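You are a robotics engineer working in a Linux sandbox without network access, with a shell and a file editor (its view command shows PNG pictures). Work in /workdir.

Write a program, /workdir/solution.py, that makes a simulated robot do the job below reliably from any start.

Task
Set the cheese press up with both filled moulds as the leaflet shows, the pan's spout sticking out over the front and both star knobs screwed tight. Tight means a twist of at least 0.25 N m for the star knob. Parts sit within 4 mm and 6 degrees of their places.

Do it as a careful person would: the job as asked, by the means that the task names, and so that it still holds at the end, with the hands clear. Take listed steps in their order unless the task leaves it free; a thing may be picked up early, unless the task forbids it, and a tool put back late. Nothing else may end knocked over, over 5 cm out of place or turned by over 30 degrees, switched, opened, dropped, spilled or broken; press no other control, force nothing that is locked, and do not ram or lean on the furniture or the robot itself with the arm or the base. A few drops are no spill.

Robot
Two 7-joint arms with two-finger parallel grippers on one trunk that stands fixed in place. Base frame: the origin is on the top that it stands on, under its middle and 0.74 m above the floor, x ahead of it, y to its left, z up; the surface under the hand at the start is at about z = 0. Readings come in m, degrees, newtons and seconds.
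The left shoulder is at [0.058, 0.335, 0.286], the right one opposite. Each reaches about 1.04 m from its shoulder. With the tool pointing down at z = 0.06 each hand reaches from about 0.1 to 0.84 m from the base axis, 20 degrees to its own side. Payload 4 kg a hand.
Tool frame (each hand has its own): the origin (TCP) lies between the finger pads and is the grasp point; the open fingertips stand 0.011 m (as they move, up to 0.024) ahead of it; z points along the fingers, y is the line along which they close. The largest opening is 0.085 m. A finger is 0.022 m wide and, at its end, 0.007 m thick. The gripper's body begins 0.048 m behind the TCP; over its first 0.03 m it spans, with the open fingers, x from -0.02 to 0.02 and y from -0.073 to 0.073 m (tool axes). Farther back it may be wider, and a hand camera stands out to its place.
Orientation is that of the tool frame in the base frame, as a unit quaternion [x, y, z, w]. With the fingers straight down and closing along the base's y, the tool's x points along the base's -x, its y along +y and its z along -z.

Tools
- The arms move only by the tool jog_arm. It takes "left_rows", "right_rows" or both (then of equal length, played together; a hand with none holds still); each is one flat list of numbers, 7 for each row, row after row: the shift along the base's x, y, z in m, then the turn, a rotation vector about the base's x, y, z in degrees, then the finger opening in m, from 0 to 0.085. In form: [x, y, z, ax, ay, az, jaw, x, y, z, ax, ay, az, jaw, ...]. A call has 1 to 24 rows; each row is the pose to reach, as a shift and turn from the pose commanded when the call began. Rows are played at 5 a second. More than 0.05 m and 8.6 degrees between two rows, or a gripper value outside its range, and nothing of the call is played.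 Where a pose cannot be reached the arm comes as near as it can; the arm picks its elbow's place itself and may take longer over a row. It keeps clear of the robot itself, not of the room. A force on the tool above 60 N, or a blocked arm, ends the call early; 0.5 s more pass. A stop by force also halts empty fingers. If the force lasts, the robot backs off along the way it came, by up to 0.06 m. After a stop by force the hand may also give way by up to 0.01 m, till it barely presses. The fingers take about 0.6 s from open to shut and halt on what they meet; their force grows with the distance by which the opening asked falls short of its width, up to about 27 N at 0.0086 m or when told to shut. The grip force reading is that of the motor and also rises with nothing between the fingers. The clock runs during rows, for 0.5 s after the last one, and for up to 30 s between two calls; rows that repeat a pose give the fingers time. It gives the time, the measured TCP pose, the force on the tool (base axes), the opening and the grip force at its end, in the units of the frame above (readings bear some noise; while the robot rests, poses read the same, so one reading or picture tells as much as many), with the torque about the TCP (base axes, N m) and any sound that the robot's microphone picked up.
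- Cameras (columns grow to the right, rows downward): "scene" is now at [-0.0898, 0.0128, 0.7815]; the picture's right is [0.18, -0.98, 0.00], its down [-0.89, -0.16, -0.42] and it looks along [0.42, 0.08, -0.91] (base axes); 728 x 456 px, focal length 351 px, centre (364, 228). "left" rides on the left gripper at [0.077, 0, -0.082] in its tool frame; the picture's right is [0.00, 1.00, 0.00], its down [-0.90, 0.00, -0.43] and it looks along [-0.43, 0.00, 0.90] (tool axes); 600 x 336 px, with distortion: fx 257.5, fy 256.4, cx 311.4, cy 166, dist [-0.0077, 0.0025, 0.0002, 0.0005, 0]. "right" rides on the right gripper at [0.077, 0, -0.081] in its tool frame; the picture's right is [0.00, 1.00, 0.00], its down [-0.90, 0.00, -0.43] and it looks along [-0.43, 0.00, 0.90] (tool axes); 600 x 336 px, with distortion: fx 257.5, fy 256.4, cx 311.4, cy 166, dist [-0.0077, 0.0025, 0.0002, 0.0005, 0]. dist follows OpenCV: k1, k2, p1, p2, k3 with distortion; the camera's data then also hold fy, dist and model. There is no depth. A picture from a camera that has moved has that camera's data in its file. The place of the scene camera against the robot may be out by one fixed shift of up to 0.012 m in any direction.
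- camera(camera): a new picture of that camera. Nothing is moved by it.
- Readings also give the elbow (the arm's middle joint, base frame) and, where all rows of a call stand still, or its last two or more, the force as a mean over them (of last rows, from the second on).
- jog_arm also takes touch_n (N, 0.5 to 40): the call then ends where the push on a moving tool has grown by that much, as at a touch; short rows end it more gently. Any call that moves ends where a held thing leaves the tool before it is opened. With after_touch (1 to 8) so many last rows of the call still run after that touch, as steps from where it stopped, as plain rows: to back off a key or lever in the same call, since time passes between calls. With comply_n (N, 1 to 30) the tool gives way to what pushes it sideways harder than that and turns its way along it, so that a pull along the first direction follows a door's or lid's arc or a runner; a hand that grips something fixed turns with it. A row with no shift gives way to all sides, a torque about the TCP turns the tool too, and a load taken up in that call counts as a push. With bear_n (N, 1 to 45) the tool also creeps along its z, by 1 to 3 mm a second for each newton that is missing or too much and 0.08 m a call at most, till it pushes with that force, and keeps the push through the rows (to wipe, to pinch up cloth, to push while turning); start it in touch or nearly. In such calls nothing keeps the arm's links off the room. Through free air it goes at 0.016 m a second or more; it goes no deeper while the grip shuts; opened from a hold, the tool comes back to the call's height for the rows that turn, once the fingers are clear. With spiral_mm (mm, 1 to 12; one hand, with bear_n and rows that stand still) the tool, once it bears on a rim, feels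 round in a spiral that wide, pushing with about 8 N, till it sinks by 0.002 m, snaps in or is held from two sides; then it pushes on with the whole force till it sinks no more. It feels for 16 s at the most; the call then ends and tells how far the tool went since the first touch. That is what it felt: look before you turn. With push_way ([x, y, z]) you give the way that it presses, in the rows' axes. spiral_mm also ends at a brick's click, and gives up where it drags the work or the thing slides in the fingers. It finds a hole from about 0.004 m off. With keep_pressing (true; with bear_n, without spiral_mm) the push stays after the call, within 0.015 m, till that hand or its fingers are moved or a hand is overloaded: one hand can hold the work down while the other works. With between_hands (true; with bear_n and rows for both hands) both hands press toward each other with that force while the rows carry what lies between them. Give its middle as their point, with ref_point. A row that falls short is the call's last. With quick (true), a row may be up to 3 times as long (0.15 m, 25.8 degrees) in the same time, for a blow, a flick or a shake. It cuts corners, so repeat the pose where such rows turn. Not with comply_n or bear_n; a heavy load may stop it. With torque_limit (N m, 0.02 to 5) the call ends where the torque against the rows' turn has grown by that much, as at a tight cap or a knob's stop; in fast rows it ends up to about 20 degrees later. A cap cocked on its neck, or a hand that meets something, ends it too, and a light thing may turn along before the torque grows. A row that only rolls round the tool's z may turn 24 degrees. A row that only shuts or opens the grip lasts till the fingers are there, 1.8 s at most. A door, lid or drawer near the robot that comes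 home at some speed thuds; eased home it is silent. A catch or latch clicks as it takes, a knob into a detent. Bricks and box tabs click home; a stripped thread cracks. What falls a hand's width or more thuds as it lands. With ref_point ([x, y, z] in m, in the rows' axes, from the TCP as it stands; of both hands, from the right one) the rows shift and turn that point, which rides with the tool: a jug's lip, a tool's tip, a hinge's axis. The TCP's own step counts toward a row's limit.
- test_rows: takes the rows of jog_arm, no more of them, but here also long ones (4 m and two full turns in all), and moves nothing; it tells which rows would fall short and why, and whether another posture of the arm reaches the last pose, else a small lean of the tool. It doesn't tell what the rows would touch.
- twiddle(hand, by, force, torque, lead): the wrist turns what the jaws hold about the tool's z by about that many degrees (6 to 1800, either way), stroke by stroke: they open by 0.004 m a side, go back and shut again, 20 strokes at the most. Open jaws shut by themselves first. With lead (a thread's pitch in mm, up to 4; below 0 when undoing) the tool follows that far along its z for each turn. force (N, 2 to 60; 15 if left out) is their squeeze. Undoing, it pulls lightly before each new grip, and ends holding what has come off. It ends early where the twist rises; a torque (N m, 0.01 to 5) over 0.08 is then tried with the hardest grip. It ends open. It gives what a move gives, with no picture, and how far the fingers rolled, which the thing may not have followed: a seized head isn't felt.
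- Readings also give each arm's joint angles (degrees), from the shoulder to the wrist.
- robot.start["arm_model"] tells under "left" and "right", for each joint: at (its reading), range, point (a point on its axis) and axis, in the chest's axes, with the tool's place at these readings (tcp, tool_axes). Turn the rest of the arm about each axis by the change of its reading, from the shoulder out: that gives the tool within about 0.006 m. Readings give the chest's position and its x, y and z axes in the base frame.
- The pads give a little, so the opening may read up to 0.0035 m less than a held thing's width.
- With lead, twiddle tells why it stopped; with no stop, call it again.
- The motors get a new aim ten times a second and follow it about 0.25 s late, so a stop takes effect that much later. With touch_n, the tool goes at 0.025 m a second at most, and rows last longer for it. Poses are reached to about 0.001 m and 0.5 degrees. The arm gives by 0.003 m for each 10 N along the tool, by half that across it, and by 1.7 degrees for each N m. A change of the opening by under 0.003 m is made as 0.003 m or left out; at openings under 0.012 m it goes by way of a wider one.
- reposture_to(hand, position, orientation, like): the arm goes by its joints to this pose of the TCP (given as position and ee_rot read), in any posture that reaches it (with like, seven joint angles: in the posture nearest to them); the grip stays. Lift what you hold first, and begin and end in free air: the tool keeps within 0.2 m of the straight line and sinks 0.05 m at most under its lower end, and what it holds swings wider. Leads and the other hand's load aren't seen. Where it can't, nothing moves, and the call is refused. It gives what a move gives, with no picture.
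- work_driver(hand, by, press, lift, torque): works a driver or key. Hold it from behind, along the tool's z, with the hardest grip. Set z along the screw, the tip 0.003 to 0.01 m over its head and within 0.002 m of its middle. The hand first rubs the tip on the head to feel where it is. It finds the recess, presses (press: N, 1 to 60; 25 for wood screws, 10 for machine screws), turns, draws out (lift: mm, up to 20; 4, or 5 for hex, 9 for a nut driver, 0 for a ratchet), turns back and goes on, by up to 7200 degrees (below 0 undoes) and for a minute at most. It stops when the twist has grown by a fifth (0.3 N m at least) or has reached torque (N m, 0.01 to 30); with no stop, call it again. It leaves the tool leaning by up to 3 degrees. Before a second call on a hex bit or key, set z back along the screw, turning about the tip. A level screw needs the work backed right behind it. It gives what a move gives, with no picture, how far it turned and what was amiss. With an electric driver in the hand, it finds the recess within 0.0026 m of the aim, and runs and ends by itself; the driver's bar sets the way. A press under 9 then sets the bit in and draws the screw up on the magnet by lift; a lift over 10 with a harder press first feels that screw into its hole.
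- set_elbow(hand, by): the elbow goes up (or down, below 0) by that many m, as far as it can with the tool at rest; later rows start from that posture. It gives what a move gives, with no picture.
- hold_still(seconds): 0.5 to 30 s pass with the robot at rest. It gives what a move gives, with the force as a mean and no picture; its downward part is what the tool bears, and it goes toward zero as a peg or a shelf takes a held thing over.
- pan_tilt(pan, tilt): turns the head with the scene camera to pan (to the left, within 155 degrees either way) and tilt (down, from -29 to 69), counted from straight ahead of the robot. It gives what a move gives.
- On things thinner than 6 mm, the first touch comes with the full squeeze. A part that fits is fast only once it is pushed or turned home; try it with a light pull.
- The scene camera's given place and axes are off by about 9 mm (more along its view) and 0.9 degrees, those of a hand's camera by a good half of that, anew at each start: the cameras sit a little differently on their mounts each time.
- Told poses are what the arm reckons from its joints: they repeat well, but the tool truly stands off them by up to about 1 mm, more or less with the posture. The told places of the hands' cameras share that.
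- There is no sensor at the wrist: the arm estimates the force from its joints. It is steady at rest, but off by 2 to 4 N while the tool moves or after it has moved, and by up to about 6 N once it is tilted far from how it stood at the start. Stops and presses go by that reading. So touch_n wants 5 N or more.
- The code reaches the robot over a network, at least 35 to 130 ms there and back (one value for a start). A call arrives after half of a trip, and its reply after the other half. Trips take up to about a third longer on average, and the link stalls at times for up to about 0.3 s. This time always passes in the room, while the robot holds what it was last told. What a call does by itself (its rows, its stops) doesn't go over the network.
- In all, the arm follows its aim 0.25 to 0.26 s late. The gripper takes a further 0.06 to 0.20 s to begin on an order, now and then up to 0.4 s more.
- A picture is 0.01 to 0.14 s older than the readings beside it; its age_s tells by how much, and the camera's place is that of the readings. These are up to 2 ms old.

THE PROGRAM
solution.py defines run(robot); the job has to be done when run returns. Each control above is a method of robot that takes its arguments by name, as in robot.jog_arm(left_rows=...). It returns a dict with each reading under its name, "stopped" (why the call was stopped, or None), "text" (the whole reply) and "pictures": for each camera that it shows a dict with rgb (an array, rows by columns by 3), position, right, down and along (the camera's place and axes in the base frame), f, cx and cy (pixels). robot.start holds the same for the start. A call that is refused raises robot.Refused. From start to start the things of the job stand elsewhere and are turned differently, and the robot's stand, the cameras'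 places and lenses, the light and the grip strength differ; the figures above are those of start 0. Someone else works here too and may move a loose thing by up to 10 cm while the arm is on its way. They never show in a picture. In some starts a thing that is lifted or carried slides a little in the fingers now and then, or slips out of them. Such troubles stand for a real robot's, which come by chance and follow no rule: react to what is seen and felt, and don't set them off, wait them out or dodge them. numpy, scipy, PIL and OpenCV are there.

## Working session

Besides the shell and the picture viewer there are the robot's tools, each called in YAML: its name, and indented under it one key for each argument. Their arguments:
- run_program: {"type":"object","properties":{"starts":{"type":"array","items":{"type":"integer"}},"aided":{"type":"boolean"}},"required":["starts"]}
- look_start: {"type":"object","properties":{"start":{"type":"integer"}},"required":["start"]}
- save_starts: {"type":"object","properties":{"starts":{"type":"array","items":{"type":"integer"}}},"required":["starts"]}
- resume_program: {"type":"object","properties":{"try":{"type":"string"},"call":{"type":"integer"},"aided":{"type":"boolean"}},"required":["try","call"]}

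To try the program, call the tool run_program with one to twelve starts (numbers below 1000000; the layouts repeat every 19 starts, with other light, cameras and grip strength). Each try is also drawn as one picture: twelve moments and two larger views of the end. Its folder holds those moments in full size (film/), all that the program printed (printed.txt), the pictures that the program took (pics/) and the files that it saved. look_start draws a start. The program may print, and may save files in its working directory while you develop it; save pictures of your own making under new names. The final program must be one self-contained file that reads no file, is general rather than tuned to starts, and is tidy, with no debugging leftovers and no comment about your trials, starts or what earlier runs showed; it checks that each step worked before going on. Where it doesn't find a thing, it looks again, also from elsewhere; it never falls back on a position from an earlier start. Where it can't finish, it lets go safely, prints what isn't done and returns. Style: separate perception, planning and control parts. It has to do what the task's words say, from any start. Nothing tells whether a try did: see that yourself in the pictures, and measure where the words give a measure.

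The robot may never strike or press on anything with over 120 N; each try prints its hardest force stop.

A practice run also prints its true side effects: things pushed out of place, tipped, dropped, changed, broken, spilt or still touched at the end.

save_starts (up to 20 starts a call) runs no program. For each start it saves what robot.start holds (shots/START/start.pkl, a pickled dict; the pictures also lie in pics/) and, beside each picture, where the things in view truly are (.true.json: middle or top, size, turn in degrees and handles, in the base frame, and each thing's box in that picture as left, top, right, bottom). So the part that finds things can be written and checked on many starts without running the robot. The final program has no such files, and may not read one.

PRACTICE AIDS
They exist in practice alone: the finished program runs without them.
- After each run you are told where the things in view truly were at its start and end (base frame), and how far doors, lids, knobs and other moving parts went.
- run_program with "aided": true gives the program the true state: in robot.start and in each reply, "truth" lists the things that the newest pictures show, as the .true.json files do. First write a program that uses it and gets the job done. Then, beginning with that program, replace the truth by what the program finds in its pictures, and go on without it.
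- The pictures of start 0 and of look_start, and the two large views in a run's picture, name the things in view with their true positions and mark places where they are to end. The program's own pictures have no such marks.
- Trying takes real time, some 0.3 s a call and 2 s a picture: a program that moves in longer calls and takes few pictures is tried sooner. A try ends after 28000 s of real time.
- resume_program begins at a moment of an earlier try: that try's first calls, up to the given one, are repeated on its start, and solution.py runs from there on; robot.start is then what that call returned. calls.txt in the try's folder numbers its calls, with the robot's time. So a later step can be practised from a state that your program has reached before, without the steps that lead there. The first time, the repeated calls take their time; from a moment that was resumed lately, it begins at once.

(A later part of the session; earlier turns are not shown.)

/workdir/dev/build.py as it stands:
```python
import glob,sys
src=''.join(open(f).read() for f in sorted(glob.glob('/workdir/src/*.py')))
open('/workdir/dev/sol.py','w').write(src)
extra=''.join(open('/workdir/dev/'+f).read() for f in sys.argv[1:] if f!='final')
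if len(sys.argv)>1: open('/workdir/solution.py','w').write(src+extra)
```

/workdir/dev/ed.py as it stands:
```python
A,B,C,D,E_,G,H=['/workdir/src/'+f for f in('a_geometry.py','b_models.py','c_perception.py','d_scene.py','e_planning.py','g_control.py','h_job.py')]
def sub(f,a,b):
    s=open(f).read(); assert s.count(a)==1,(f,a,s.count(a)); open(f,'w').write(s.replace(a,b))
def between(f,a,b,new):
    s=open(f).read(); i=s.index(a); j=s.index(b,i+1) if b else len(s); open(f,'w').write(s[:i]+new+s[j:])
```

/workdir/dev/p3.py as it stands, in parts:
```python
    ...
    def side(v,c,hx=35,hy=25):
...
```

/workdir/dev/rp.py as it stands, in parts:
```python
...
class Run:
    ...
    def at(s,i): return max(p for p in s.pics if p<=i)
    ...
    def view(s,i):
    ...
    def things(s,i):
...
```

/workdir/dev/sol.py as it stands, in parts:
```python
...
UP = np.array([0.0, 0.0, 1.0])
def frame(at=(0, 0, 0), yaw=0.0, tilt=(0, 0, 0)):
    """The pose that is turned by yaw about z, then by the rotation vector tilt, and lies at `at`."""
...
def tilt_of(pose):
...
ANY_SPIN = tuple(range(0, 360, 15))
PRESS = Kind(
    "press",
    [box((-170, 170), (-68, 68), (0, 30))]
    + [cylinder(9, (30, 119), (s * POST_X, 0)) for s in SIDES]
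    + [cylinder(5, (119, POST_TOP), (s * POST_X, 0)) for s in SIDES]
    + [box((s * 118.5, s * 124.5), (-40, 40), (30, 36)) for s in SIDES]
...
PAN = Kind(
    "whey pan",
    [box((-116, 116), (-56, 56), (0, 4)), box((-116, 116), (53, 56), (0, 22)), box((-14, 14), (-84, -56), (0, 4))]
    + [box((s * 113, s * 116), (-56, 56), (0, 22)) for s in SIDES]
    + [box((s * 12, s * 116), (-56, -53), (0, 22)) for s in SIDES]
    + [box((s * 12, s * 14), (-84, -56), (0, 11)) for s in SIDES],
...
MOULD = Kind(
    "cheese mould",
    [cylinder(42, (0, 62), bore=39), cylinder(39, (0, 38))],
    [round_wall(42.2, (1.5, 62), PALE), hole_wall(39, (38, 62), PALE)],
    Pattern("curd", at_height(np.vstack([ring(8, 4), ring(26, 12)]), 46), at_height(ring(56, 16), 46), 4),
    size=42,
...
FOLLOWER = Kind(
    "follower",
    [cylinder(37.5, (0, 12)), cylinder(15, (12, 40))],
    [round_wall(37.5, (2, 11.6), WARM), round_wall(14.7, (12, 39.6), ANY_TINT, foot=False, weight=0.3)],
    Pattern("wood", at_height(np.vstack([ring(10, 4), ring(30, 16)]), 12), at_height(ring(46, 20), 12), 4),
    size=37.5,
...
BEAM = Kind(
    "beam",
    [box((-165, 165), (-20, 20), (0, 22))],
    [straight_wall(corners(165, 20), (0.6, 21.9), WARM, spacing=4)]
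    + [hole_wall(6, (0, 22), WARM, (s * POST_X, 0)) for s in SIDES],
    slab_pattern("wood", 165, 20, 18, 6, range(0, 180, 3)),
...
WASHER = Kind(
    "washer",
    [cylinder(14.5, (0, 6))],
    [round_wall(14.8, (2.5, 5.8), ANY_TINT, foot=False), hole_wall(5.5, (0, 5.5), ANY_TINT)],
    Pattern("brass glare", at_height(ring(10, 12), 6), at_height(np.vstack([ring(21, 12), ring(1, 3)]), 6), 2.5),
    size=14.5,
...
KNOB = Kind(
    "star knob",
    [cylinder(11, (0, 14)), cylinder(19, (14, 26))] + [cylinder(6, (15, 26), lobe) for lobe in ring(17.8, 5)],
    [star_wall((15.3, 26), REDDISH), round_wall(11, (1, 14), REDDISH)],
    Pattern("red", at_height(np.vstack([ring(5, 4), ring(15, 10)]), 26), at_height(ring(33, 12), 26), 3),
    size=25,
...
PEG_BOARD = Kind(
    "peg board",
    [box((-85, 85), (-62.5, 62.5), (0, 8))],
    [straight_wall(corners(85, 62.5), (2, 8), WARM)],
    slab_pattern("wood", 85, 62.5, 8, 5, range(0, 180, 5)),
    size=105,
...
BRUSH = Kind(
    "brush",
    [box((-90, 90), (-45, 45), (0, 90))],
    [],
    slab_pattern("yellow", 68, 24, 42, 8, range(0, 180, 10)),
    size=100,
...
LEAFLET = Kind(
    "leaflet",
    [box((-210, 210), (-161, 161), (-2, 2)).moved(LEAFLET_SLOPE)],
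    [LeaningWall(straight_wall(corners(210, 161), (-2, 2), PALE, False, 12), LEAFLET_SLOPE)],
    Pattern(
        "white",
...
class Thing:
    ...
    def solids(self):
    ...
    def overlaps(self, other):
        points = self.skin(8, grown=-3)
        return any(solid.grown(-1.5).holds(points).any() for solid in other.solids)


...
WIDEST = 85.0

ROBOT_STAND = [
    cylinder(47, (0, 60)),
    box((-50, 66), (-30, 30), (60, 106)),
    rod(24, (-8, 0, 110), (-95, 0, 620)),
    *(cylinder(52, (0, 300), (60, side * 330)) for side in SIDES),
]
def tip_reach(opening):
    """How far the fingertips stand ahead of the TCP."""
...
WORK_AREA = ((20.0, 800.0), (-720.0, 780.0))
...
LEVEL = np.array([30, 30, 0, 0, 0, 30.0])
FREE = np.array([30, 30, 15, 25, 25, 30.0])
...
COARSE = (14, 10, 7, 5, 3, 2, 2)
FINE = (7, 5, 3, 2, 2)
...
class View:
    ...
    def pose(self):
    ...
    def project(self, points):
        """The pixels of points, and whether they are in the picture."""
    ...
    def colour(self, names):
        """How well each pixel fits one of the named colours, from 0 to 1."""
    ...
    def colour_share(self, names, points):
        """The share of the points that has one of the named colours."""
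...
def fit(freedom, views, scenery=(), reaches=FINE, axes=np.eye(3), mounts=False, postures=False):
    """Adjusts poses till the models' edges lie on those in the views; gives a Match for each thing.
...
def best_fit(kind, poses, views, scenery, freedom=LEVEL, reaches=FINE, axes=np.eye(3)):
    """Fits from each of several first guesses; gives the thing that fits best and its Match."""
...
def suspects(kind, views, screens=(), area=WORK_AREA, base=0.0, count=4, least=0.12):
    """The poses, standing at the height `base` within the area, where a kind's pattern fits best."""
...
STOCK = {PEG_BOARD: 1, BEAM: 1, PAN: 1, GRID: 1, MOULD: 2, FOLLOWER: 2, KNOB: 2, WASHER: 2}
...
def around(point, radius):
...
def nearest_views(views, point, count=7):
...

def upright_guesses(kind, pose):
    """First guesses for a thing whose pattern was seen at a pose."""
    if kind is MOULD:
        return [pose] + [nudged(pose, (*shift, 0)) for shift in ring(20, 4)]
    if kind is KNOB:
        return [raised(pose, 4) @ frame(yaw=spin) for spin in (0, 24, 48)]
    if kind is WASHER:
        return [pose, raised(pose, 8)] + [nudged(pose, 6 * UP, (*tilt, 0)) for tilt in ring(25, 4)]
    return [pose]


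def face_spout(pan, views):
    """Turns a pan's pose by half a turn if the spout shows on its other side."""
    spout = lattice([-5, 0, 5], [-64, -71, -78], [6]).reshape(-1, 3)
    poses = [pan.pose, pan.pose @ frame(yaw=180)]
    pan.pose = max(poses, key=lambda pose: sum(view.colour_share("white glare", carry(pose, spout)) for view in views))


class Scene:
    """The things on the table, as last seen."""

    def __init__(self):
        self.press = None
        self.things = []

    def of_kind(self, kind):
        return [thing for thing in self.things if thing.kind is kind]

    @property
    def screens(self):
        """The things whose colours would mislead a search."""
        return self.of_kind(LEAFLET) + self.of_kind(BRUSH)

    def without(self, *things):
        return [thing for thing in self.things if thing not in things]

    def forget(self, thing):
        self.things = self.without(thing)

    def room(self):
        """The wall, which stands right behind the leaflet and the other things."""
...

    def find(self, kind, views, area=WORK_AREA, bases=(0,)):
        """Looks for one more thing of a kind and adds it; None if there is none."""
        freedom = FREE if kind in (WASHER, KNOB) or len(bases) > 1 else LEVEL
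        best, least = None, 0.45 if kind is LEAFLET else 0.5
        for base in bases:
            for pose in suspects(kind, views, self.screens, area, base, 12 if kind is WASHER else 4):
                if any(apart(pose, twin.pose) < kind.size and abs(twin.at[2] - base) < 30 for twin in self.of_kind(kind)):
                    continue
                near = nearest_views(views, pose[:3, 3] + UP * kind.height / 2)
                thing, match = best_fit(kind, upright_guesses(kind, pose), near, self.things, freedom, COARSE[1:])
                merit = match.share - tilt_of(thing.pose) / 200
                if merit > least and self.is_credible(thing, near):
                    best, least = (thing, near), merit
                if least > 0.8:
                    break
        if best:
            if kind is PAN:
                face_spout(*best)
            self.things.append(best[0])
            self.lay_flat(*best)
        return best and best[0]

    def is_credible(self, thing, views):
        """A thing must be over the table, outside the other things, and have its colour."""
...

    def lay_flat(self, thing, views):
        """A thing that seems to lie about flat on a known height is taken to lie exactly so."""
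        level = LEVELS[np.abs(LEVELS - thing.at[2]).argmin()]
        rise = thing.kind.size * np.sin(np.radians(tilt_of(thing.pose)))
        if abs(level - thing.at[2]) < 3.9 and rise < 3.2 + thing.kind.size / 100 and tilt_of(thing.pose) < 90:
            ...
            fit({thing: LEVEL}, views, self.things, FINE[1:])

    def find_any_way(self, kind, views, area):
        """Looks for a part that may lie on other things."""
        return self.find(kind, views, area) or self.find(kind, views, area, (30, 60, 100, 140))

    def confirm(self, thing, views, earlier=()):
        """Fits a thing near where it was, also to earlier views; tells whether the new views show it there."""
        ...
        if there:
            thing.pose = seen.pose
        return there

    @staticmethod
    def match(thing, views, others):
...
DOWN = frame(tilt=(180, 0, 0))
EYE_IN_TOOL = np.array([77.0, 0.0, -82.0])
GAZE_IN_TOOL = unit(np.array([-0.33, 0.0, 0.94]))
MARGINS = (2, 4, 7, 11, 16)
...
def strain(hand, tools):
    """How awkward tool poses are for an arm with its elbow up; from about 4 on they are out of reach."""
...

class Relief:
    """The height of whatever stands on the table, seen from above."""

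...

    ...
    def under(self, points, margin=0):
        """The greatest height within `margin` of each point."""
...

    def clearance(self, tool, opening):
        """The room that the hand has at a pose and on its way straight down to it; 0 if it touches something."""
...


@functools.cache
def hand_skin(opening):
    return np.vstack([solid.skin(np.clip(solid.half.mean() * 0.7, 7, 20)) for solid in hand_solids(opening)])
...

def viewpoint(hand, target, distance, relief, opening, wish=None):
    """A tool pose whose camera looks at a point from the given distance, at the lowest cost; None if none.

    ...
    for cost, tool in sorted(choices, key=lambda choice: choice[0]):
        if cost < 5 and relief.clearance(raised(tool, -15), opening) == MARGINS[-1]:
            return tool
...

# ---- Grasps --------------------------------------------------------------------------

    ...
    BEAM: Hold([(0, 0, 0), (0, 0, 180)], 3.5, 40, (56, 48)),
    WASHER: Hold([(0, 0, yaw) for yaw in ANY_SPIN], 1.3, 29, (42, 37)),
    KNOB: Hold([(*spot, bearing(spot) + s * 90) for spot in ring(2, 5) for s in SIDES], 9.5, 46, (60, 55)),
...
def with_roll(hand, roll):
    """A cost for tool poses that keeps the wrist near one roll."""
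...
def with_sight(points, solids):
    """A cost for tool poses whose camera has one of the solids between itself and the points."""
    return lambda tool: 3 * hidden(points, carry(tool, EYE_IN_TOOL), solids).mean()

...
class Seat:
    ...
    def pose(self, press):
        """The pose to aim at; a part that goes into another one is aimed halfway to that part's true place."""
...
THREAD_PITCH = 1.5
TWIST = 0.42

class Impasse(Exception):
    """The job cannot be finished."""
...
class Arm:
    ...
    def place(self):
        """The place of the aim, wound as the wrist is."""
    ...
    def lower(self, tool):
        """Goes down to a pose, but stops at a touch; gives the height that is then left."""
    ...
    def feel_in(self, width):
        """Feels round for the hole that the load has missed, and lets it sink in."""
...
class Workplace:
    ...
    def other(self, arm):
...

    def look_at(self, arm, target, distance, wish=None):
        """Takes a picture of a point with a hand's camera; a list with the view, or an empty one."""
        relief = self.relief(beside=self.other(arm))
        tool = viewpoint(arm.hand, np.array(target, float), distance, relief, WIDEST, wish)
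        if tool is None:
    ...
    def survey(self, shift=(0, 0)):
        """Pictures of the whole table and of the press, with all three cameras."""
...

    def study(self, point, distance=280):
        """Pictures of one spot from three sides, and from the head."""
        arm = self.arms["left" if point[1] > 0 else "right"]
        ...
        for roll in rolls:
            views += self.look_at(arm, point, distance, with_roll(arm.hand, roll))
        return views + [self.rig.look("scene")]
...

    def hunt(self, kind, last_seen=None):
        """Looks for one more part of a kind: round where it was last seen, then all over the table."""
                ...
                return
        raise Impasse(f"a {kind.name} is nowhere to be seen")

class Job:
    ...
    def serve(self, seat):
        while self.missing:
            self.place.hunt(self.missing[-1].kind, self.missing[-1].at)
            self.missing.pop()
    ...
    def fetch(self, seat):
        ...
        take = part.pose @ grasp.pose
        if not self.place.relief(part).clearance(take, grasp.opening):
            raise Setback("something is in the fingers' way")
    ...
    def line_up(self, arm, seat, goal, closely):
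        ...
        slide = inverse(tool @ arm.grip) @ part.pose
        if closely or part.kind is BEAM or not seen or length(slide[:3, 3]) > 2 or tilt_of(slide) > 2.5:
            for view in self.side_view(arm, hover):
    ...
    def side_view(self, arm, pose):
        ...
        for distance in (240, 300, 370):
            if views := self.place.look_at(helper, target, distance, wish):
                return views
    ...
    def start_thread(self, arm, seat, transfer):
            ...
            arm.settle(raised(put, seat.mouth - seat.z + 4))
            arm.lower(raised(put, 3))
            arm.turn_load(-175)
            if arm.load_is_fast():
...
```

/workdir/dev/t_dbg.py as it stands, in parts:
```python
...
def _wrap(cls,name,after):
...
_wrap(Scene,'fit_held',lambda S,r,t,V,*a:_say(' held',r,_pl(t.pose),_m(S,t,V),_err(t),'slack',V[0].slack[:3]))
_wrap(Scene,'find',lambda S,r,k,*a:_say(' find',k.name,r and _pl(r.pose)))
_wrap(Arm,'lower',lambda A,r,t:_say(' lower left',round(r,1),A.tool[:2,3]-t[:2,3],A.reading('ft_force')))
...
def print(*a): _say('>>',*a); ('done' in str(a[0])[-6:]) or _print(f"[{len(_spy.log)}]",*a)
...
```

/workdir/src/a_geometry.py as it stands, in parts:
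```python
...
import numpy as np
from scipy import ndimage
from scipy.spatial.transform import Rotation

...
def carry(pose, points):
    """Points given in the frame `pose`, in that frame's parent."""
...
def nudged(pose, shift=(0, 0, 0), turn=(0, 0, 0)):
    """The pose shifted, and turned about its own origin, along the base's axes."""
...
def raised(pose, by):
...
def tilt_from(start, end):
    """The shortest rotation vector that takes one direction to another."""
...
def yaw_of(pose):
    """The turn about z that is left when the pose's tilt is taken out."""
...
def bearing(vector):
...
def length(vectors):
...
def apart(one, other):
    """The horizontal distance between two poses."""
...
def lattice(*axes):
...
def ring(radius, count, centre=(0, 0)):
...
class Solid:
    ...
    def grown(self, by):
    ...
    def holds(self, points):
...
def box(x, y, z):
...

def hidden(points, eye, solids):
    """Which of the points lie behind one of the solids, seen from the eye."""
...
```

```bash
cd /workdir; grep -h "twiddle\|fast" runs/016_start4/trace.txt runs/016_start10/trace.txt | cut -c1-200; sed -n '/washer/,$p' runs/016_start2/trace.txt | grep -v "find .* None" | cut -c1-210 | tail -52
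```

```text
[260]  fast True (314.3,-190.6,154.5) y-115.2 t0.3
[266]   * twiddle ['fingers rolled: 720.0', 'strokes: 5'] [ 315.6 -188.8  185.2] [-0.8, -0.8, -0.6]
[271]   * twiddle ['fingers rolled: 720.0', 'strokes: 5'] [ 316.3 -189.5  181.3] [0.8, -0.2, 0.4]
[276]   * twiddle ['fingers rolled: 468.0', 'strokes: 5', 'stopped: the twist at the wrist rose to the torque asked for'] [ 315.6 -189.9  178.1] [1.3, 0.5, 0.2]
[280]   * twiddle ['fingers rolled: 0.0', 'strokes: 2', 'stopped: the twist at the wrist rose to the torque asked for'] [ 315.7 -190.8  177.1] [1.7, -1.0, 0.1]
[380]  fast True (315.1,89.0,154.4) y-56.0 t0.1
[384]   * twiddle ['fingers rolled: 720.0', 'strokes: 6'] [314.   88.1 184.7] [-1.1, -0.1, -0.4]
[389]   * twiddle ['fingers rolled: 720.0', 'strokes: 6'] [313.9  88.3 181.7] [1.3, 0.2, 0.0]
[394]   * twiddle ['fingers rolled: 483.0', 'strokes: 6', 'stopped: the twist at the wrist rose to the torque asked for'] [314.9  91.7 179.6] [0.0, -1.6, -0.8]
[399]   * twiddle ['fingers rolled: 1.0', 'strokes: 2', 'stopped: the twist at the wrist rose to the torque asked for'] [315.   91.6 178.7] [-0.1, 0.7, 0.0]
[274]  fast True (315.2,-290.1,154.4) y-101.8 t0.2
[283]   * twiddle ['fingers rolled: 720.0', 'strokes: 5'] [ 313.6 -291.   184. ] [0.1, -0.3, -0.3]
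[286]   * twiddle ['fingers rolled: 720.0', 'strokes: 5'] [ 313.8 -289.7  180.3] [-0.1, -1.4, -0.7]
[288]   * twiddle ['fingers rolled: 506.0', 'strokes: 5', 'stopped: the twist at the wrist rose to the torque asked for'] [ 316.1 -292.2  179.4] [-1.1, 1.7, -0.2]
[293]   * twiddle ['fingers rolled: 1.0', 'strokes: 2', 'stopped: the twist at the wrist rose to the torque asked for'] [ 314.9 -291.9  178.2] [0.1, 0.5, -0.7]
[391]  fast False (314.8,-11.8,158.3) y-99.6 t0.6
[411]  fast False (315.1,-10.2,158.1) y-99.6 t0.8
[430]  fast True (315.8,-10.5,156.2) y-100.5 t0.7
[439]   * twiddle ['fingers rolled: 720.0', 'strokes: 6'] [316.2  -8.7 183.8] [0.6, -0.5, 1.1]
[444]   * twiddle ['fingers rolled: 720.0', 'strokes: 6'] [316.2  -8.5 181.1] [0.5, -1.7, 0.9]
[449]   * twiddle ['fingers rolled: 480.0', 'strokes: 6', 'stopped: the twist at the wrist rose to the torque asked for'] [314.8 -11.6 179. ] [0.3, -0.4, -0.7]
[454]   * twiddle ['fingers rolled: 1.0', 'strokes: 2', 'stopped: the twist at the wrist rose to the torque asked for'] [314.2 -12.  177.5] [1.2, -0.1, -0.6]
[82]  find washer (131.7,0.3,0.0) y-0.0 t0.0
[82]  find washer (421.8,-132.9,6.1) y-0.1 t22.4
[82] plan beam (607.6,171.7,0.0) y4.3 t0.0 left lean 0 open 56 cost 0.35 t 104.2
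[90]  confirm beam True (606.1,171.0,0.0) y4.3 t0.0 ['0.96/154'] err[-0.9  0.   0. ] tilt 0.0/0
[95]  confirm beam True (606.0,171.1,0.0) y4.3 t0.0 ['0.93/84'] err[-1.   0.1  0. ] tilt 0.0/0
[101]  lower left 0.4 [-0.6 -0.2] [ 0.9 -1.8  0.7]
[102]  take 40.0 [  6.7  53.6 -17.5  79.2  18.5  49.7 -33.4]
[109]  held True (314.4,49.5,172.4) y-89.9 t0.2 ['0.39/38', '0.71/161'] err[-0.6  0.6  0.4] tilt 0.2/1 slack [ 0.   0.3 -0.2]
[113]  held True (314.4,49.6,172.5) y-89.9 t0.2 ['0.39/38', '0.71/161', '0.08/71'] err[-0.6  0.6  0.5] tilt 0.2/1 slack [ 0.   0.3 -0.2]
[117]  lower left 0.1 [-0.5  0.5] [-0.2 -1.3 -2.3]
[123]  confirm beam True (314.2,50.3,119.0) y-90.3 t0.0 ['0.39/126', '0.68/166'] err[-0.8  0.3  0. ] tilt 0.0/0
[123] >> beam: done
[123] plan washer (131.6,0.2,0.0) y-0.0 t0.0 right lean -12 open 42 cost 1.12 t 181.9
[133]  confirm washer True (132.1,-2.2,0.0) y-0.0 t0.0 ['0.86/37'] err[ 0.1 -2.2  0. ] tilt 0.0/0
[138]  confirm washer True (131.8,-1.9,0.0) y-0.0 t0.0 ['0.82/36'] err[-0.2 -1.9  0. ] tilt 0.0/0
[144]  lower left -0.1 [0.1 0.3] [-1.2 -0.7  2.9]
[146] >> washer: the right hand found 0 mm instead of the washer
[164]  find washer (129.5,-5.5,0.0) y1.0 t0.0
[164] plan washer (129.5,-5.5,0.0) y1.0 t0.0 right lean -12 open 42 cost 1.12 t 226.9
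[170]  confirm washer True (129.7,-6.2,0.0) y1.0 t0.0 ['0.86/36'] err[-0.3 -2.2  0. ] tilt 0.0/0
[175]  confirm washer True (129.4,-6.1,0.0) y1.0 t0.0 ['0.84/36'] err[-0.6 -2.1  0. ] tilt 0.0/0
[181]  lower left -0.7 [-0.1  0.3] [-1.9  0.1  2.8]
[182]  take 29.4 [ -77.8  -49.  -122.2  126.4  -68.9   56.4  -10.4]
[189]  held True (316.7,-89.7,174.7) y-45.1 t0.8 ['0.73/25', '0.00/0'] err[ 0.8 -0.7  1.7] tilt 0.8/0 slack [-1.2  0.7  0.1]
[194]  held True (315.7,-88.1,173.1) y-45.1 t0.6 ['0.69/25', '0.00/0', '0.64/23'] err[-0.3  0.9  0.1] tilt 0.6/0 slack [-1.2  0.7  0.1]
[198]  lower left -0.1 [-0.2  0.7] [-2.4  0.5  1.4]
[204]  confirm washer True (314.9,-89.7,141.0) y-45.1 t0.0 ['0.79/33', '0.28/13'] err[-0.1 -0.7  0. ] tilt 0.0/0
[204] >> washer: done
[204] plan washer (421.8,-132.9,6.1) y-0.1 t22.4 left lean -12 open 42 cost 2.0 t 275.1
[215]  confirm washer True (421.8,-133.0,6.6) y-0.2 t21.4 ['0.86/36'] err[-0.3 -0.   1.4] tilt 21.4/22
[220]  confirm washer True (421.7,-132.9,6.2) y-0.3 t21.1 ['0.85/37'] err[-0.4  0.1  1. ] tilt 21.1/22
[226]  lower left -0.4 [-0.4 -0.3] [-0.4 -0.5  1.9]
[228] >> washer: the left hand found 0 mm instead of the washer
[249]  find washer (416.2,-141.7,5.0) y-0.5 t16.9
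[249] plan washer (416.2,-141.7,5.0) y-0.5 t16.9 left lean -12 open 42 cost 0.88 t 334.5
[259]  confirm washer True (416.0,-142.5,5.4) y-0.6 t16.8 ['0.86/36'] err[ 0.1 -0.6  1.3] tilt 16.8/17
[264]  confirm washer True (416.1,-142.4,5.1) y-0.6 t16.4 ['0.82/36'] err[ 0.2 -0.5  1. ] tilt 16.4/17
[270]  lower left -0.6 [-0.8 -0.1] [0.7 0.9 2.1]
[271]  take 29.1 [ 44.3  64.6 -39.6  65.7  52.   74.5 -30.7]
[273] >> washer: the washer slipped out of the left hand
[274]   * jog_arm ['heard: thud', 'stopped in row 1 (left hand): the held thing left the tool; the commanded pose is now the measured one'] [356.3 159.8 201.4] [-1.2, -1.4, -0.4]
[274] >> washer: the left arm was stopped: stopped in row 1 (left hand): the held thing left the tool; the commanded pose is now the measured one
[291]  find washer (303.9,202.9,69.3) y38.8 t73.3
[291] >> washer: there is no way to take it
[291] >> washer: there is no way to take it
[291] >> washer: there is no way to take it
[291] >> washer: there is no way to take it
[291] >> washer: there is no way to take it
[291] >> Giving up: the washer was tried too often
[294] >> Not done: washer, star knob, star knob
```

```bash
cd /workdir && awk -F'[][]' '$2>=350 && $2<=432' runs/016_start10/trace.txt | cut -c1-200; grep -h -B3 "slipped" runs/016_start4/trace.txt runs/016_start10/trace.txt | cut -c1-220; cd dev; python rp.py 016_start2 3 0.8 275-291
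```

```text
[357] >> star knob: done
[357] plan star knob (529.7,-231.3,8.0) y39.1 t0.0 right lean 0 open 60 cost 0.2 t 625.8
[365]  confirm star knob True (529.1,-230.5,8.0) y39.0 t0.0 ['0.74/54'] err[1.1 0.5 0. ] tilt 0.0/0
[370]  confirm star knob True (529.3,-230.5,8.0) y39.4 t0.0 ['0.72/54'] err[1.3 0.5 0. ] tilt 0.0/0
[375]  lower left -0.1 [-0.3  0.6] [1.8 1.4 1.2]
[376]  take 46.0 [  3.   43.5 -13.7  99.1  14.7  39.1  68.7]
[383]  held True (314.3,-9.2,171.3) y75.8 t0.3 ['0.66/41', '0.52/17'] err[0.3 3.7 2.3] tilt 0.3/5 slack [ 0.6 -0.5 -0. ]
[387]   * jog_arm ['stopped in row 2 (right hand): the force on the tool changed by as much as was asked; the commanded pose now l'] [313.3 -12.6 190.7] [0.6, -2.2, 0.6]
[387]  lower left 8.5 [-0.3  0.2] [ 0.6 -2.2  0.6]
[391]  fast False (314.8,-11.8,158.3) y-99.6 t0.6
[399]  held True (315.8,-10.1,171.1) y75.4 t0.3 ['0.66/41', '0.62/17'] err[0.8 4.  2.1] tilt 0.3/4 slack [ 0.4 -0.2  0. ]
[403]  held True (315.8,-10.1,171.1) y75.4 t0.3 ['0.66/41', '0.62/17', '0.00/0'] err[0.8 4.  2.1] tilt 0.3/4 slack [ 0.4 -0.2  0. ]
[407]   * jog_arm ['stopped in row 2 (right hand): the force on the tool changed by as much as was asked; the commanded pose now l'] [313.2 -12.9 190.3] [-0.7, -0.3, 0.8]
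[407]  lower left 8.0 [-0.1 -0.3] [-0.7 -0.3  0.8]
[411]  fast False (315.1,-10.2,158.1) y-99.6 t0.8
[419]  held True (314.7,-10.4,170.9) y74.7 t0.2 ['0.66/41', '0.64/17'] err[0.7 3.5 0.9] tilt 0.2/3 slack [ 0.4 -0.4  0.1]
[423]  held True (314.7,-10.4,170.9) y74.7 t0.2 ['0.66/41', '0.64/17', '0.00/0'] err[0.7 3.5 0.9] tilt 0.2/3 slack [ 0.4 -0.4  0.1]
[426]   * jog_arm ['stopped in row 2 (right hand): the force on the tool changed by as much as was asked; the commanded pose now l'] [313.1 -10.2 189.5] [1.6, 1.1, -0.2]
[426]  lower left 7.1 [-0.1  1.8] [ 1.6  1.1 -0.2]
[429]   * jog_arm ['stopped in row 5 (right hand): the force on the tool changed by as much as was asked; the commanded pose now l'] [316.9  -9.5 188.3] [3.0, -0.5, 0.3]
[430]  fast True (315.8,-10.5,156.2) y-100.5 t0.7
[179]  lower left -0.8 [-0.1  0.1] [-0.2 -0.1 -0.5]
[180]  take 29.3 [-32.9  46.1  31.2 138.5 -30.1  41.4  34.8]
[182]   * jog_arm ['stopped in row 2 (right hand): the held thing left the tool; the commanded pose is now the measured one'] [ 128.6 -411.1   69.8] [1.9, -0.6, -1.4]
[182] >> washer: the washer slipped out of the right hand
--
[178]  lower left 0.6 [-0.  -0.3] [0.1 1.3 0.2]
[179]  take 30.0 [ 22.2  44.6 -13.3 100.5  16.2  36.9 -15.5]
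[181]   * jog_arm ['heard: thud', 'stopped in row 17 (right hand): the held thing left the tool; the commanded pose is now the measured one'] [358.4 -10.1 196.3] [0.6, -0.9, 0.4]
[181] >> washer: the washer slipped out of the right hand
```

View /workdir/v/a.png

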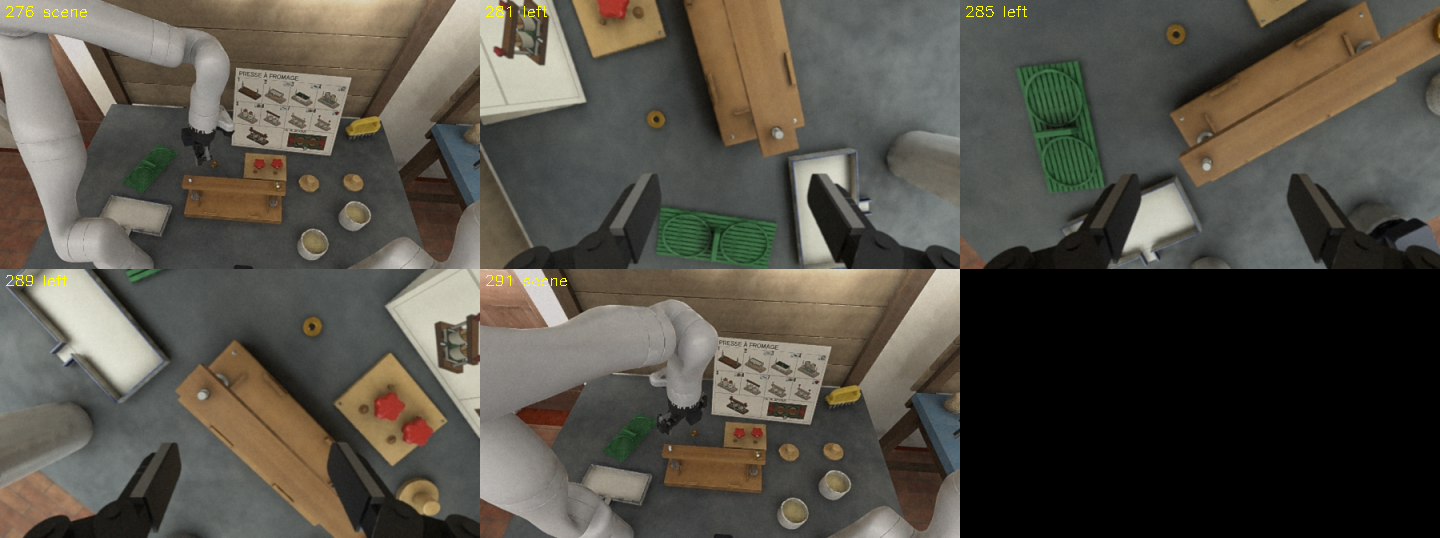

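```bash
cd /workdir/dev && grep -h -B4 " fast" ../runs/01[456]_start{0,4,10}/trace.txt 2>/dev/null | grep -v "\* jog" | cut -c1-150 | head -24; cat > q1.py <<'E'
from rp import *
R=Run('016_start2'); S=R.S
V=[R.view(i) for i in R.pics if 275<=i<=291]
for t in S.of_kind(WASHER): S.forget(t)
S.of_kind(BEAM)[0].pose=S.press.pose@frame((0,0,119))
area=around((356,160),150)
for p in suspects(WASHER,V,S.screens,area,0,12):
    near=nearest_views(V,p[:3,3]+UP*3)
    t,m=best_fit(WASHER,upright_guesses(WASHER,p),near,S.things,FREE,COARSE[1:])
    print(p[:3,3].round(),[v.i for v in near],t.at.round(1),round(tilt_of(t.pose)),round(m.share,2),round(m.expected),S.is_credible(t,near))
E
python q1.py; python rp.py 016_start10 3 0.8 382 403 423
```

```text
[522]  held True (267.0,-143.8,164.5) y76.0 t3.0 ['0.70/42', '0.40/10'] err[ 1.3 -0.5 -2.5] tilt 3.0/1 slack [-0.1 -0.2  0.6]
[524]  lower left 2.5 [ 0.  -0.8] [0.5 0.9 1.6]
[528]  fast True (264.8,-140.2,152.0) y-98.9 t1.1
--
[540]  held True (265.3,-140.4,171.5) y74.8 t0.3 ['0.72/41', '0.44/10'] err[ 1.3  1.7 -0.5] tilt 0.3/1 slack [-0.3 -0.1  0.7]
[544]  lower left 4.4 [-0.1 -0.1] [ 1.8  2.8 -0.2]
[548]  fast True (264.4,-141.3,154.1) y-100.5 t0.3
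--
[252]  held True (316.0,-191.3,172.2) y59.8 t0.2 ['0.73/40', '0.58/16'] err[2.  0.7 0.2] tilt 0.2/0 slack [-0.2  0.1  0.1]
[256]  lower left 5.2 [-0.1  0.2] [2.  0.1 0.7]
[260]  fast True (314.3,-190.6,154.5) y-115.2 t0.3
--
[372]  held True (316.7,90.3,172.6) y119.1 t0.1 ['0.69/43', '0.62/18'] err[-1.3  1.4 -0.4] tilt 0.1/0 slack [0.1 0.2 0.1]
[376]  lower left 5.0 [-0.3  0.4] [ 0.  -0.2  1.8]
[380]  fast True (315.1,89.0,154.4) y-56.0 t0.1
--
[266]  held True (314.6,-292.8,170.9) y73.1 t3.6 ['0.74/42', '0.67/20', '0.42/21'] err[ 0.8  1.3 -0.1] tilt 3.6/5 slack [-0.6  0.2 -0.1]
[270]  lower left 5.3 [-0.4  0.3] [0.1 1.1 1.1]
[274]  fast True (315.2,-290.1,154.4) y-101.8 t0.2
--
[376]  take 46.0 [  3.   43.5 -13.7  99.1  14.7  39.1  68.7]
[383]  held True (314.3,-9.2,171.3) y75.8 t0.3 ['0.66/41', '0.52/17'] err[0.3 3.7 2.3] tilt 0.3/5 slack [ 0.6 -0.5 -0. ]
[387]  lower left 8.5 [-0.3  0.2] [ 0.6 -2.2  0.6]
[391]  fast False (314.8,-11.8,158.3) y-99.6 t0.6
[486. 148.   0.] [285, 289, 281, 291] [489.9 147.3  -8.4] 8 0.95 145 False
[258. 300.   0.] [289, 281, 285, 276, 291] [273.8 293.4  10.4] 16 0.55 16 True
[206. 302.   0.] [289, 281, 285, 276, 291] [192.1 295.    2.5] 88 0.74 59 False
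[221. 300.   0.] [289, 281, 285, 276, 291] [218.2 285.4  -0.3] 33 0.52 16 False
[386. 108.   0.] [281, 285, 289, 276, 291] [380.  112.4   5.8] 23 0.06 16 False
[268. 208.   0.] [289, 281, 285, 276, 291] [268.5 207.5   0. ] 0 0.0 0 False
[278. 222.   0.] [289, 281, 285, 276, 291] [271.  211.2   4.7] 18 0.77 21 False
[374. 132.   0.] [281, 285, 289, 276, 291] [369.5 132.    6.8] 2 0.69 15 False
```

View /workdir/v/a.png

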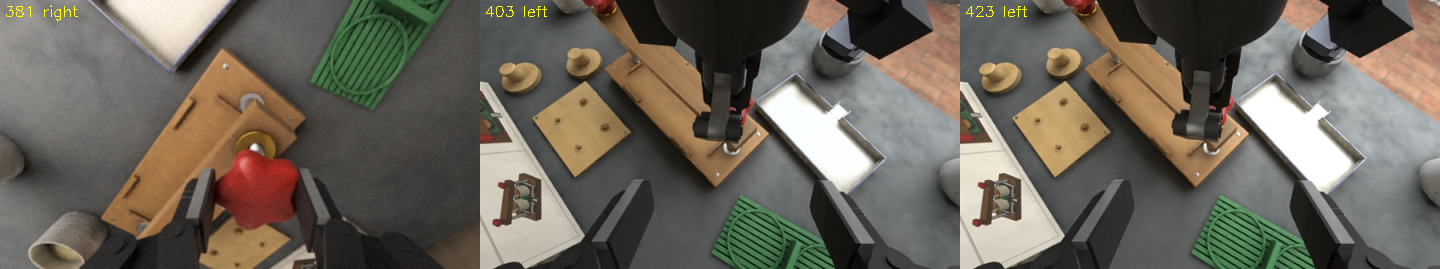

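```bash
cd /workdir/dev && cat > q1.py <<'E'
from rp import *
R=Run('016_start2'); S=R.S
print({c:k.mount.round(2) for c,k in R.cams.items()})
V=[R.view(i) for i in R.pics if 275<=i<=291]
for t in S.of_kind(WASHER): S.forget(t)
S.of_kind(BEAM)[0].pose=S.press.pose@frame((0,0,119))
for v in V:
    t,m=best_fit(WASHER,[frame((487,147,0))],[v],S.things,LEVEL,COARSE[1:])
    p,mp=best_fit(PRESS,[S.press.pose],[v],S.without(S.press),LEVEL,COARSE[1:])
    rd=R.rd(v.i)
    print(v.i,v.pose[:3,3].round(),t.at.round(1),round(m.share,2),'press',(p.at-S.press.at).round(1),round(mp.share,2),rd['left_joint angles'],R.L[v.i-1][2]['pictures'][v.name].get('age_s'))
# per-view error over the survey: washers against the truth
for v in R.survey:
    out=[]
    for x in R.things(v.i):
        if x.kind in (WASHER,FOLLOWER) and x.at[2]<1 and v.project(x.at)[1]:
            t,m=best_fit(x.kind,[x.pose],[v],[],LEVEL,FINE)
            if m.share>.6: out.append((t.at-x.at)[:2].round(1))
    print(v.i,v.name,*out)
E
python q1.py
```

```text
{'scene': array([ 2.13,  4.76,  2.64,  1.03,  0.42, -0.23]), 'left': array([-4.77, -1.7 , -1.82, -0.1 ,  0.36, -0.08]), 'right': array([-4.92, -0.11,  0.5 ,  0.2 , -0.11,  0.06])}
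276 [-82.   4. 785.] [484.4 155.1   0. ] 0.6 press [0.3 0.2 0. ] 0.76 [-6.2, 32.8, -60.8, 103.5, 30.5, 75.4, -5.4] 0.039
281 [353. 138. 360.] [486.1 146.9   0. ] 0.86 press [-0.6 -0.9  0. ] 0.93 [-48.2, 40.1, -96.6, 109.1, 29.5, 69.3, 49.0] 0.033
285 [378. 154. 360.] [486.9 147.8   0. ] 0.86 press [ 0.1 -0.4  0. ] 0.96 [-82.5, 12.2, -119.1, 123.1, 15.8, 48.5, -14.7] 0.027
289 [369. 182. 359.] [486.4 148.5   0. ] 0.86 press [-0.3  0.6  0. ] 0.95 [-83.2, -13.5, -117.5, 109.3, 3.0, 61.8, -81.8] 0.03
291 [-82.   4. 785.] [481.7 146.6   0. ] 0.78 press [0.3 0.  0. ] 0.77 [-83.2, -13.5, -117.5, 109.3, 3.0, 61.8, -81.8] 0.047
12 scene [0.  1.1] [-1.1  0.3] [ 0.2 -0.4]
16 left
20 left
24 left [0.2 1. ]
28 left [-0.3  1.7] [-1.   0.6] [-0.1  1.1]
32 left [-0.5  0.2]
36 left [-0.2 -0. ]
40 left [-0.5  0.2]
44 left [-0.3  0.1]
51 right [ 0.1 -1.8]
55 right [ 0.8 -0.2]
59 right [0.6 1.3] [ 0.7 -1. ]
63 right [0.7 1. ] [0.2 1.4]
67 right [0.5 1.4] [-1.   1.2]
71 right [-0.6  1.9]
75 right [0.5 0.5]
79 right [ 0.6 -2. ]
```

```bash
cd /workdir/dev && python - <<'E'
from ed import *
sub(G,"TWIST = 0.42","TWIST = 0.46")
sub(A,"from scipy import ndimage\n","from scipy import ndimage, optimize\n")
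sub(A,'''def hidden(points, eye, solids):''','''def within(points, solids):
    """Which of the points lie in one of the solids."""
    return np.any([solid.holds(points) for solid in solids], axis=0)


def hidden(points, eye, solids):''')
sub(B,'''        points = self.skin(8, grown=-3)
        return any(solid.grown(-1.5).holds(points).any() for solid in other.solids)''','''        return within(self.skin(8, grown=-3), [solid.grown(-1.5) for solid in other.solids]).any()''')
sub(B,"ROBOT_STAND = [","TABLE = box((-500, 1500), (-1500, 1500), (-50, 0))\nROBOT_STAND = [")
# --- move Relief to geometry-like place: it is needed by the scene too (defined later, used at run time only)
between(D,"def upright_guesses","def face_spout",'''def upright_guesses(kind, pose):
    """First guesses, each with its freedom, for a thing whose pattern was seen at a pose."""
    if kind is MOULD:
        return [(nudged(pose, (*shift, 0)), LEVEL) for shift in [(0, 0), *ring(20, 4)]]
    if kind is KNOB:
        return [(raised(pose, 4) @ frame(yaw=spin), FREE) for spin in (0, 24, 48)]
    if kind is WASHER:
        leaning = [(nudged(pose, 6 * UP, (*tilt, 0)), FREE) for tilt in ring(25, 4)]
        return [(pose, LEVEL), (raised(pose, 8), FREE), *leaning]
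    return [(pose, LEVEL)]


def toppled_guesses(kind, pose):
    """First guesses for a small part that has fallen on its side."""
    tilts = {KNOB: ring(60, 12), WASHER: np.vstack([ring(55, 8), ring(85, 8)])}.get(kind, [])
    middle = UP * kind.height / 2
    return [(frame(pose[:3, 3] + 14 * UP, bearing(tilt) - 126, (*tilt, 0)) @ frame(-middle), FREE) for tilt in tilts]


def landed(kind, pose, relief):
    """The pose in which a part comes to rest if it sinks from a level pose on to what stands under it."""
    sole = Thing(kind, np.eye(4)).skin(8)
    sole = carry(pose, sole[sole[:, 2] < 0.1])
    plane = np.column_stack([np.ones(len(sole)), sole[:, :2] - pose[:2, 3]])
    slopes = (-0.7, 0.7)
    z, *slope = optimize.linprog([1, 0, 0], -plane, -relief.under(sole), bounds=[(0, None), slopes, slopes]).x
    return frame((*pose[:2, 3], z), yaw_of(pose), tilt_from(UP, np.array([-slope[0], -slope[1], 1])))


def scattered_guesses(kind, pose, relief):
    """First guesses all round the pose from which a part fell, for when its colour does not give it away."""
    if kind.size < 100:
        step = kind.size * 0.6
        moves = [frame((*shift, 0)) for shift in lattice(*[np.arange(-3, 4) * step] * 2).reshape(-1, 2)]
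    else:
        moves = [frame((0, shift, 0), turn) for shift in range(-80, 81, 20) for turn in range(-24, 25, 8)]
    level = frame(pose[:3, 3], yaw_of(pose))
    return [(landed(kind, level @ move, relief), FREE) for move in sorted(moves, key=lambda move: length(move[:3, 3]))]


''')
between(D,"    def find(self, kind, views, area","    def lay_flat",'''    def suspects(self, kind, views, area, base=0):
        """Poses where a kind's pattern shows, other than those of the things that are known."""
        poses = suspects(kind, views, self.screens, area, base, 12 if kind is WASHER else 4)
        return [pose for pose in poses
                if not any(apart(pose, twin.pose) < kind.size and abs(twin.at[2] - base) < 30 for twin in self.of_kind(kind))]

    def find(self, kind, views, area=WORK_AREA):
        """Looks for one more thing of a kind that stands on the table, and adds it; None if there is none."""
        guesses = [guess for pose in self.suspects(kind, views, area) for guess in upright_guesses(kind, pose)]
        return self.add_best(kind, guesses, views, 0.45 if kind is LEAFLET else 0.5)

    def find_any_way(self, kind, views, area, least, fell_from=None):
        """Like `find`, for a part that may lie on other things or on its side."""
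        relief = Relief([solid for thing in self.things for solid in thing.solids])

        def guesses():
            on_table = self.suspects(kind, views, area)
            for pose in on_table:
                yield from upright_guesses(kind, pose)
                yield landed(kind, pose, relief), FREE
            for pose in on_table[:3]:
                yield from toppled_guesses(kind, pose)
            for base in (32, 60, 95, 141):
                raised_ones = [pose for pose in self.suspects(kind, views, area, base)
                               if relief.under(pose[:3, 3], 16) > base - kind.size]
                for pose in raised_ones[:4]:
                    yield from [(pose, FREE), (landed(kind, pose, relief), FREE)]
                for pose in raised_ones[:1]:
                    yield from toppled_guesses(kind, pose)
            if fell_from is not None:
                yield from scattered_guesses(kind, fell_from, relief)

        return self.add_best(kind, guesses(), views, least)

    def add_best(self, kind, guesses, views, least):
        """Fits from first guesses, and adds the most credible thing if its merit is over `least`."""
        best = None
        for pose, freedom in guesses:
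            near = nearest_views(views, carry(pose, UP * kind.height / 2))
            thing = Thing(kind, pose)
            if not near or fit({thing: freedom}, near[:4], (), COARSE[:4])[thing].share < 0.15:
                continue
            match = fit({thing: freedom}, near, self.things, FINE)[thing]
            doubts = sum(length(thing.at - spot) < 12 for spot in self.disappointments)
            merit = match.found / (match.expected + 12) - min(tilt_of(thing.pose), 16) / 200 - 0.12 * doubts
            if merit > least and self.is_credible(thing, near):
                best, least = (thing, near), merit
            if least > 0.76:
                break
        if best:
            if kind is PAN:
                face_spout(*best)
            self.things.append(best[0])
            self.lay_flat(*best)
        return best and best[0]

    def is_credible(self, thing, views):
        """A thing must rest on something, be outside the other things, and have its colour."""
        skin = thing.skin(8)
        if skin[:, 2].min() < -6 or any(thing.overlaps(other) for other in self.things):
            return False
        ground = [TABLE, *ROBOT_STAND, *(solid for other in self.things for solid in other.solids)]
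        if thing.kind in STOCK and not (within(skin - 10 * UP, ground) & ~within(skin + 6 * UP, ground)).any():
            return False
        points = carry(thing.pose, thing.kind.pattern.inside)
        return max(view.colour_share(thing.kind.pattern.colours, points) for view in views) > 0.3

''')
between(D,"    def find_any_way(self, kind, views, area):\n","    def confirm","")
sub(D,'''        self.things = []

''','''        self.things = []
        self.disappointments = []

''')
sub(D,'''    """The things on the table, as last seen."""''','''    """The things on the table, as last seen, and the spots where a closer look did not bear a find out."""''')
sub(D,'''            thing.pose = seen.pose
        return there''','''            thing.pose = seen.pose
        else:
            self.disappointments.append(thing.at)
        return there''')
# Relief goes to the geometry part
s=open(E_).read(); i=s.index("class Relief:"); j=s.index("    def clearance(self")
rel=s[i:j]; k=s.index("@functools.cache\ndef hand_skin")
s=s[:i]+'''def clearance(relief, tool, opening):
    """The room that the hand has at a pose and on its way straight down to it; 0 if it touches something."""
    skin = hand_skin(round(opening))
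    points = carry(tool, skin)
    behind_tips = tip_reach(opening) - skin[:, 2]
    room = 0
    for margin in MARGINS:
        if (points[:, 2] - np.minimum(margin, 0.3 * behind_tips) < relief.under(points, margin)).any():
            break
        room = margin
    return room


'''+s[k:]
s=s.replace("relief.clearance(","clearance(relief, "); open(E_,'w').write(s)
open(A,'a').write(rel+"\n")
s=open(H).read().replace("self.place.relief(part).clearance(","clearance(self.place.relief(part), ").replace("relief.clearance(","clearance(relief, "); open(H,'w').write(s)
between(E_,"def viewpoint(","# ---- Grasps",'''def viewpoint(hand, target, distance, slant, relief, wish=None):
    """A tool pose whose camera looks at a point from a distance, about `slant` off the vertical; None if none.

    `wish` gives a further cost for a pose.
    """
    sight = EYE_IN_TOOL + distance * GAZE_IN_TOOL
    choices = []
    for yaw, pitch in itertools.product(range(0, 360, 15), range(-30, 76, 15)):
        tool = frame(yaw=yaw) @ frame(tilt=(0, -pitch, 0)) @ DOWN
        tool[:3, 3] = target - tool[:3, :3] @ sight
        off_vertical = length(tilt_from(-UP, tool[:3, :3] @ GAZE_IN_TOOL))
        cost = strain(hand, tool) + ((off_vertical - slant) / 27) ** 2 + (pitch / 90) ** 2
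        choices.append((cost + (wish(tool) if wish else 0), tool))
    for cost, tool in sorted(choices, key=lambda choice: choice[0]):
        if cost < 5 and clearance(relief, raised(tool, -15), WIDEST) == MARGINS[-1]:
            return tool
    return None


''')
sub(E_,"return lambda tool: 3 * hidden","return lambda tool: 6 * hidden")
sub(E_,"for yaw in ANY_SPIN], 1.3, 29,","for yaw in ANY_SPIN], -0.4, 29,")
sub(H,"def look_at(self, arm, target, distance, wish=None):","def look_at(self, arm, target, distance, wish=None, slant=5):")
sub(H,"distance, relief, WIDEST, wish)","distance, slant, relief, wish)")
sub(H,"views += self.look_at(arm, point, distance, with_roll(arm.hand, roll))","views += self.look_at(arm, point, distance, with_roll(arm.hand, roll), 38 if roll else 5)")
sub(H,"self.place.look_at(helper, target, distance, wish)","self.place.look_at(helper, target, distance, wish, 55)")
sub(H,"def study(self, point, distance=280):","def study(self, point, distance):")
sub(H,'"""Pictures of one spot from three sides, and from the head."""','"""Pictures of one spot from above, from two sides and from the head."""')
between(H,"    def hunt(self","        raise Impasse(f\"a {kind",'''    def hunt(self, kind, last_pose=None):
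        """Looks for one more part of a kind: round where it last was, then all over the table."""
        views = []
        if last_pose is not None:
            spot = np.array([*last_pose[:2, 3], min(last_pose[2, 3], 60)])
            for distance, radius, least in ((300, 170, 0.58), (420, 320, 0.54)):
                views += self.study(spot, distance)
                if self.scene.find_any_way(kind, views, around(spot, radius), least, last_pose):
                    return
        for shift, least in (((0, 0), 0.5), ((-60, 70), 0.42)):
            views += self.survey(shift)
            if self.scene.find_any_way(kind, views, WORK_AREA, least, last_pose):
                return
''')
sub(H,"self.missing[-1].kind, self.missing[-1].at)","self.missing[-1].kind, self.missing[-1].pose)")
sub(H,'''            arm.lower(raised(put, 3))
''','''            if arm.lower(raised(put, 3)) > 3.3:
                arm.feel_in(3)
''')
sub(H,"if closely or part.kind is BEAM or","if closely or part.kind in (BEAM, KNOB) or")
sub('/workdir/dev/t_dbg.py',"_wrap(Scene,'find',","_wrap(Scene,'add_best',")
E
grep -n "lower left" ../runs/016_start10/trace.txt | tail -3; tail -25 ../src/a_geometry.py | head -8; python build.py; cat p5.py
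```

```text
96:[448]  lower left 0.1 [0.  0.2] [ 0.3 -0.4  0.5]
98:[453]  lower left 0.1 [-0.1  0. ] [ 0.3 -0.5  0.6]
100:[463]  lower left -1.0 [ 0.1 -0.6] [ 0.5 -0.6  2. ]
    CELL, CORNER, CELLS = 2.0, np.array([-200.0, -1000.0]), np.array([600, 1000])

    def __init__(self, solids):
        self.heights = np.zeros(self.CELLS, np.float32)
        self._widened = {}
        for solid in solids:
            extent = np.abs(solid.pose[:2, :3]) @ solid.half
            low, high = self._cells(solid.pose[:2, 3] - extent), self._cells(solid.pose[:2, 3] + extent) + 1
from p2 import *
for s in map(int,sys.argv[1:]):
    V,cams,truth=load(s); t0=time.time()
    S=Scene(); S.get_bearings(sorted(V[:3],key=lambda v:v.name!='scene'))
    ok=S.calibrate(V); S.take_stock(V); S.refine(V)
    print(s,ok,show(S.press.pose),round(time.time()-t0),'s',len(S.things),' '.join(f"{t.kind.name[-6:]}{terr(t,truth)[0].round(1) if terr(t,truth) else (t.at-S.press.at).round()}{' y%d'%wrapped(yaw_of(t.pose)-terr(t,truth)[1]['yaw']) if t.kind is PAN else ''}{'t%d'%tilt_of(t.pose) if tilt_of(t.pose)>0.1 else ''}" for t in S.things))
    pickle.dump(([(t.kind.name,t.pose) for t in S.things],0),open(f'v/scene{s}.pkl','wb'))
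```

```bash
cd /workdir/dev && python - <<'E'
from ed import *
sub(H,"if arm.lower(raised(put, 3)) > 3.3:","if arm.lower(raised(put, 3)) > seat.mouth - seat.z - 2.6:")
E
python build.py; cat > q2.py <<'E'
"python q2.py RUN kind a b x y z : hunts offline in the views a..b"
from rp import *
R=Run(sys.argv[1]); S=R.S; kind=next(k for k in STOCK if sys.argv[2] in k.name); a,b=map(int,sys.argv[3:5]); at=list(map(float,sys.argv[5:8]))
V=[R.view(i) for i in R.pics if a<=i<=b]
T=[]
for v in V:
    for t in R.things(v.i):
        if not any(u.kind is t.kind and length(u.at-t.at)<10 for u in T): T.append(t)
lost=min((t for t in T if t.kind is kind),key=lambda t:length(t.at[:2]-at[:2]))
S.things=[t for t in S.things if t.kind in (PRESS,PEG_BOARD,BRUSH,LEAFLET)]+[t for t in T if t is not lost]
t0=time.time(); r=S.find_any_way(kind,V,around(at,170),0.58,frame(at,float(sys.argv[8]) if len(sys.argv)>8 else 0))
print('truth',lost.at.round(1),'found',r and (r.at.round(1),round(tilt_of(r.pose),1),S.match(r,V,S.without(r))),round(time.time()-t0,1),'s')
E
(python q2.py 016_start2 washer 275 291 356 160 190; python q2.py 015_start3 follower 311 328 422 87 100) & (ls ../runs/*/views.pkl ../runs/*/*.pkl 2>/dev/null | head -3; python p5.py 2 3 4 8 | cut -c1-520); wait
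```

```text
../runs/002_start0/e1.pkl
../runs/004_start0/e2.pkl
../runs/005_start0/e3.pkl
truth [487. 147.   0.] found (array([486.6, 147.8,   0. ]), np.float64(0.0), Match(expected=np.float64(162.39999999999995), found=np.float64(148.59999999999997))) 0.6 s
truth [422.  92.   7.] found (array([426.8,  91.4,   7.7]), np.float64(12.8), Match(expected=np.float64(341.4599999999999), found=np.float64(264.4))) 10.5 sTraceback (most recent call last):
  File "/workdir/dev/p5.py", line 3, in <module>
    V,cams,truth=load(s); t0=time.time()
                 ~~~~^^^
  File "/workdir/dev/p2.py", line 5, in load
    f=sorted(glob.glob(f'runs/*_start{s}/survey.pkl'))[-1]; L=pickle.load(open(f,'rb'))
      ~~~~~~~~~~~~~~~~~~~~~~~~~~~~~~~~~~~~~~~~~~~~~~~~^^^^
IndexError: list index out of range
```

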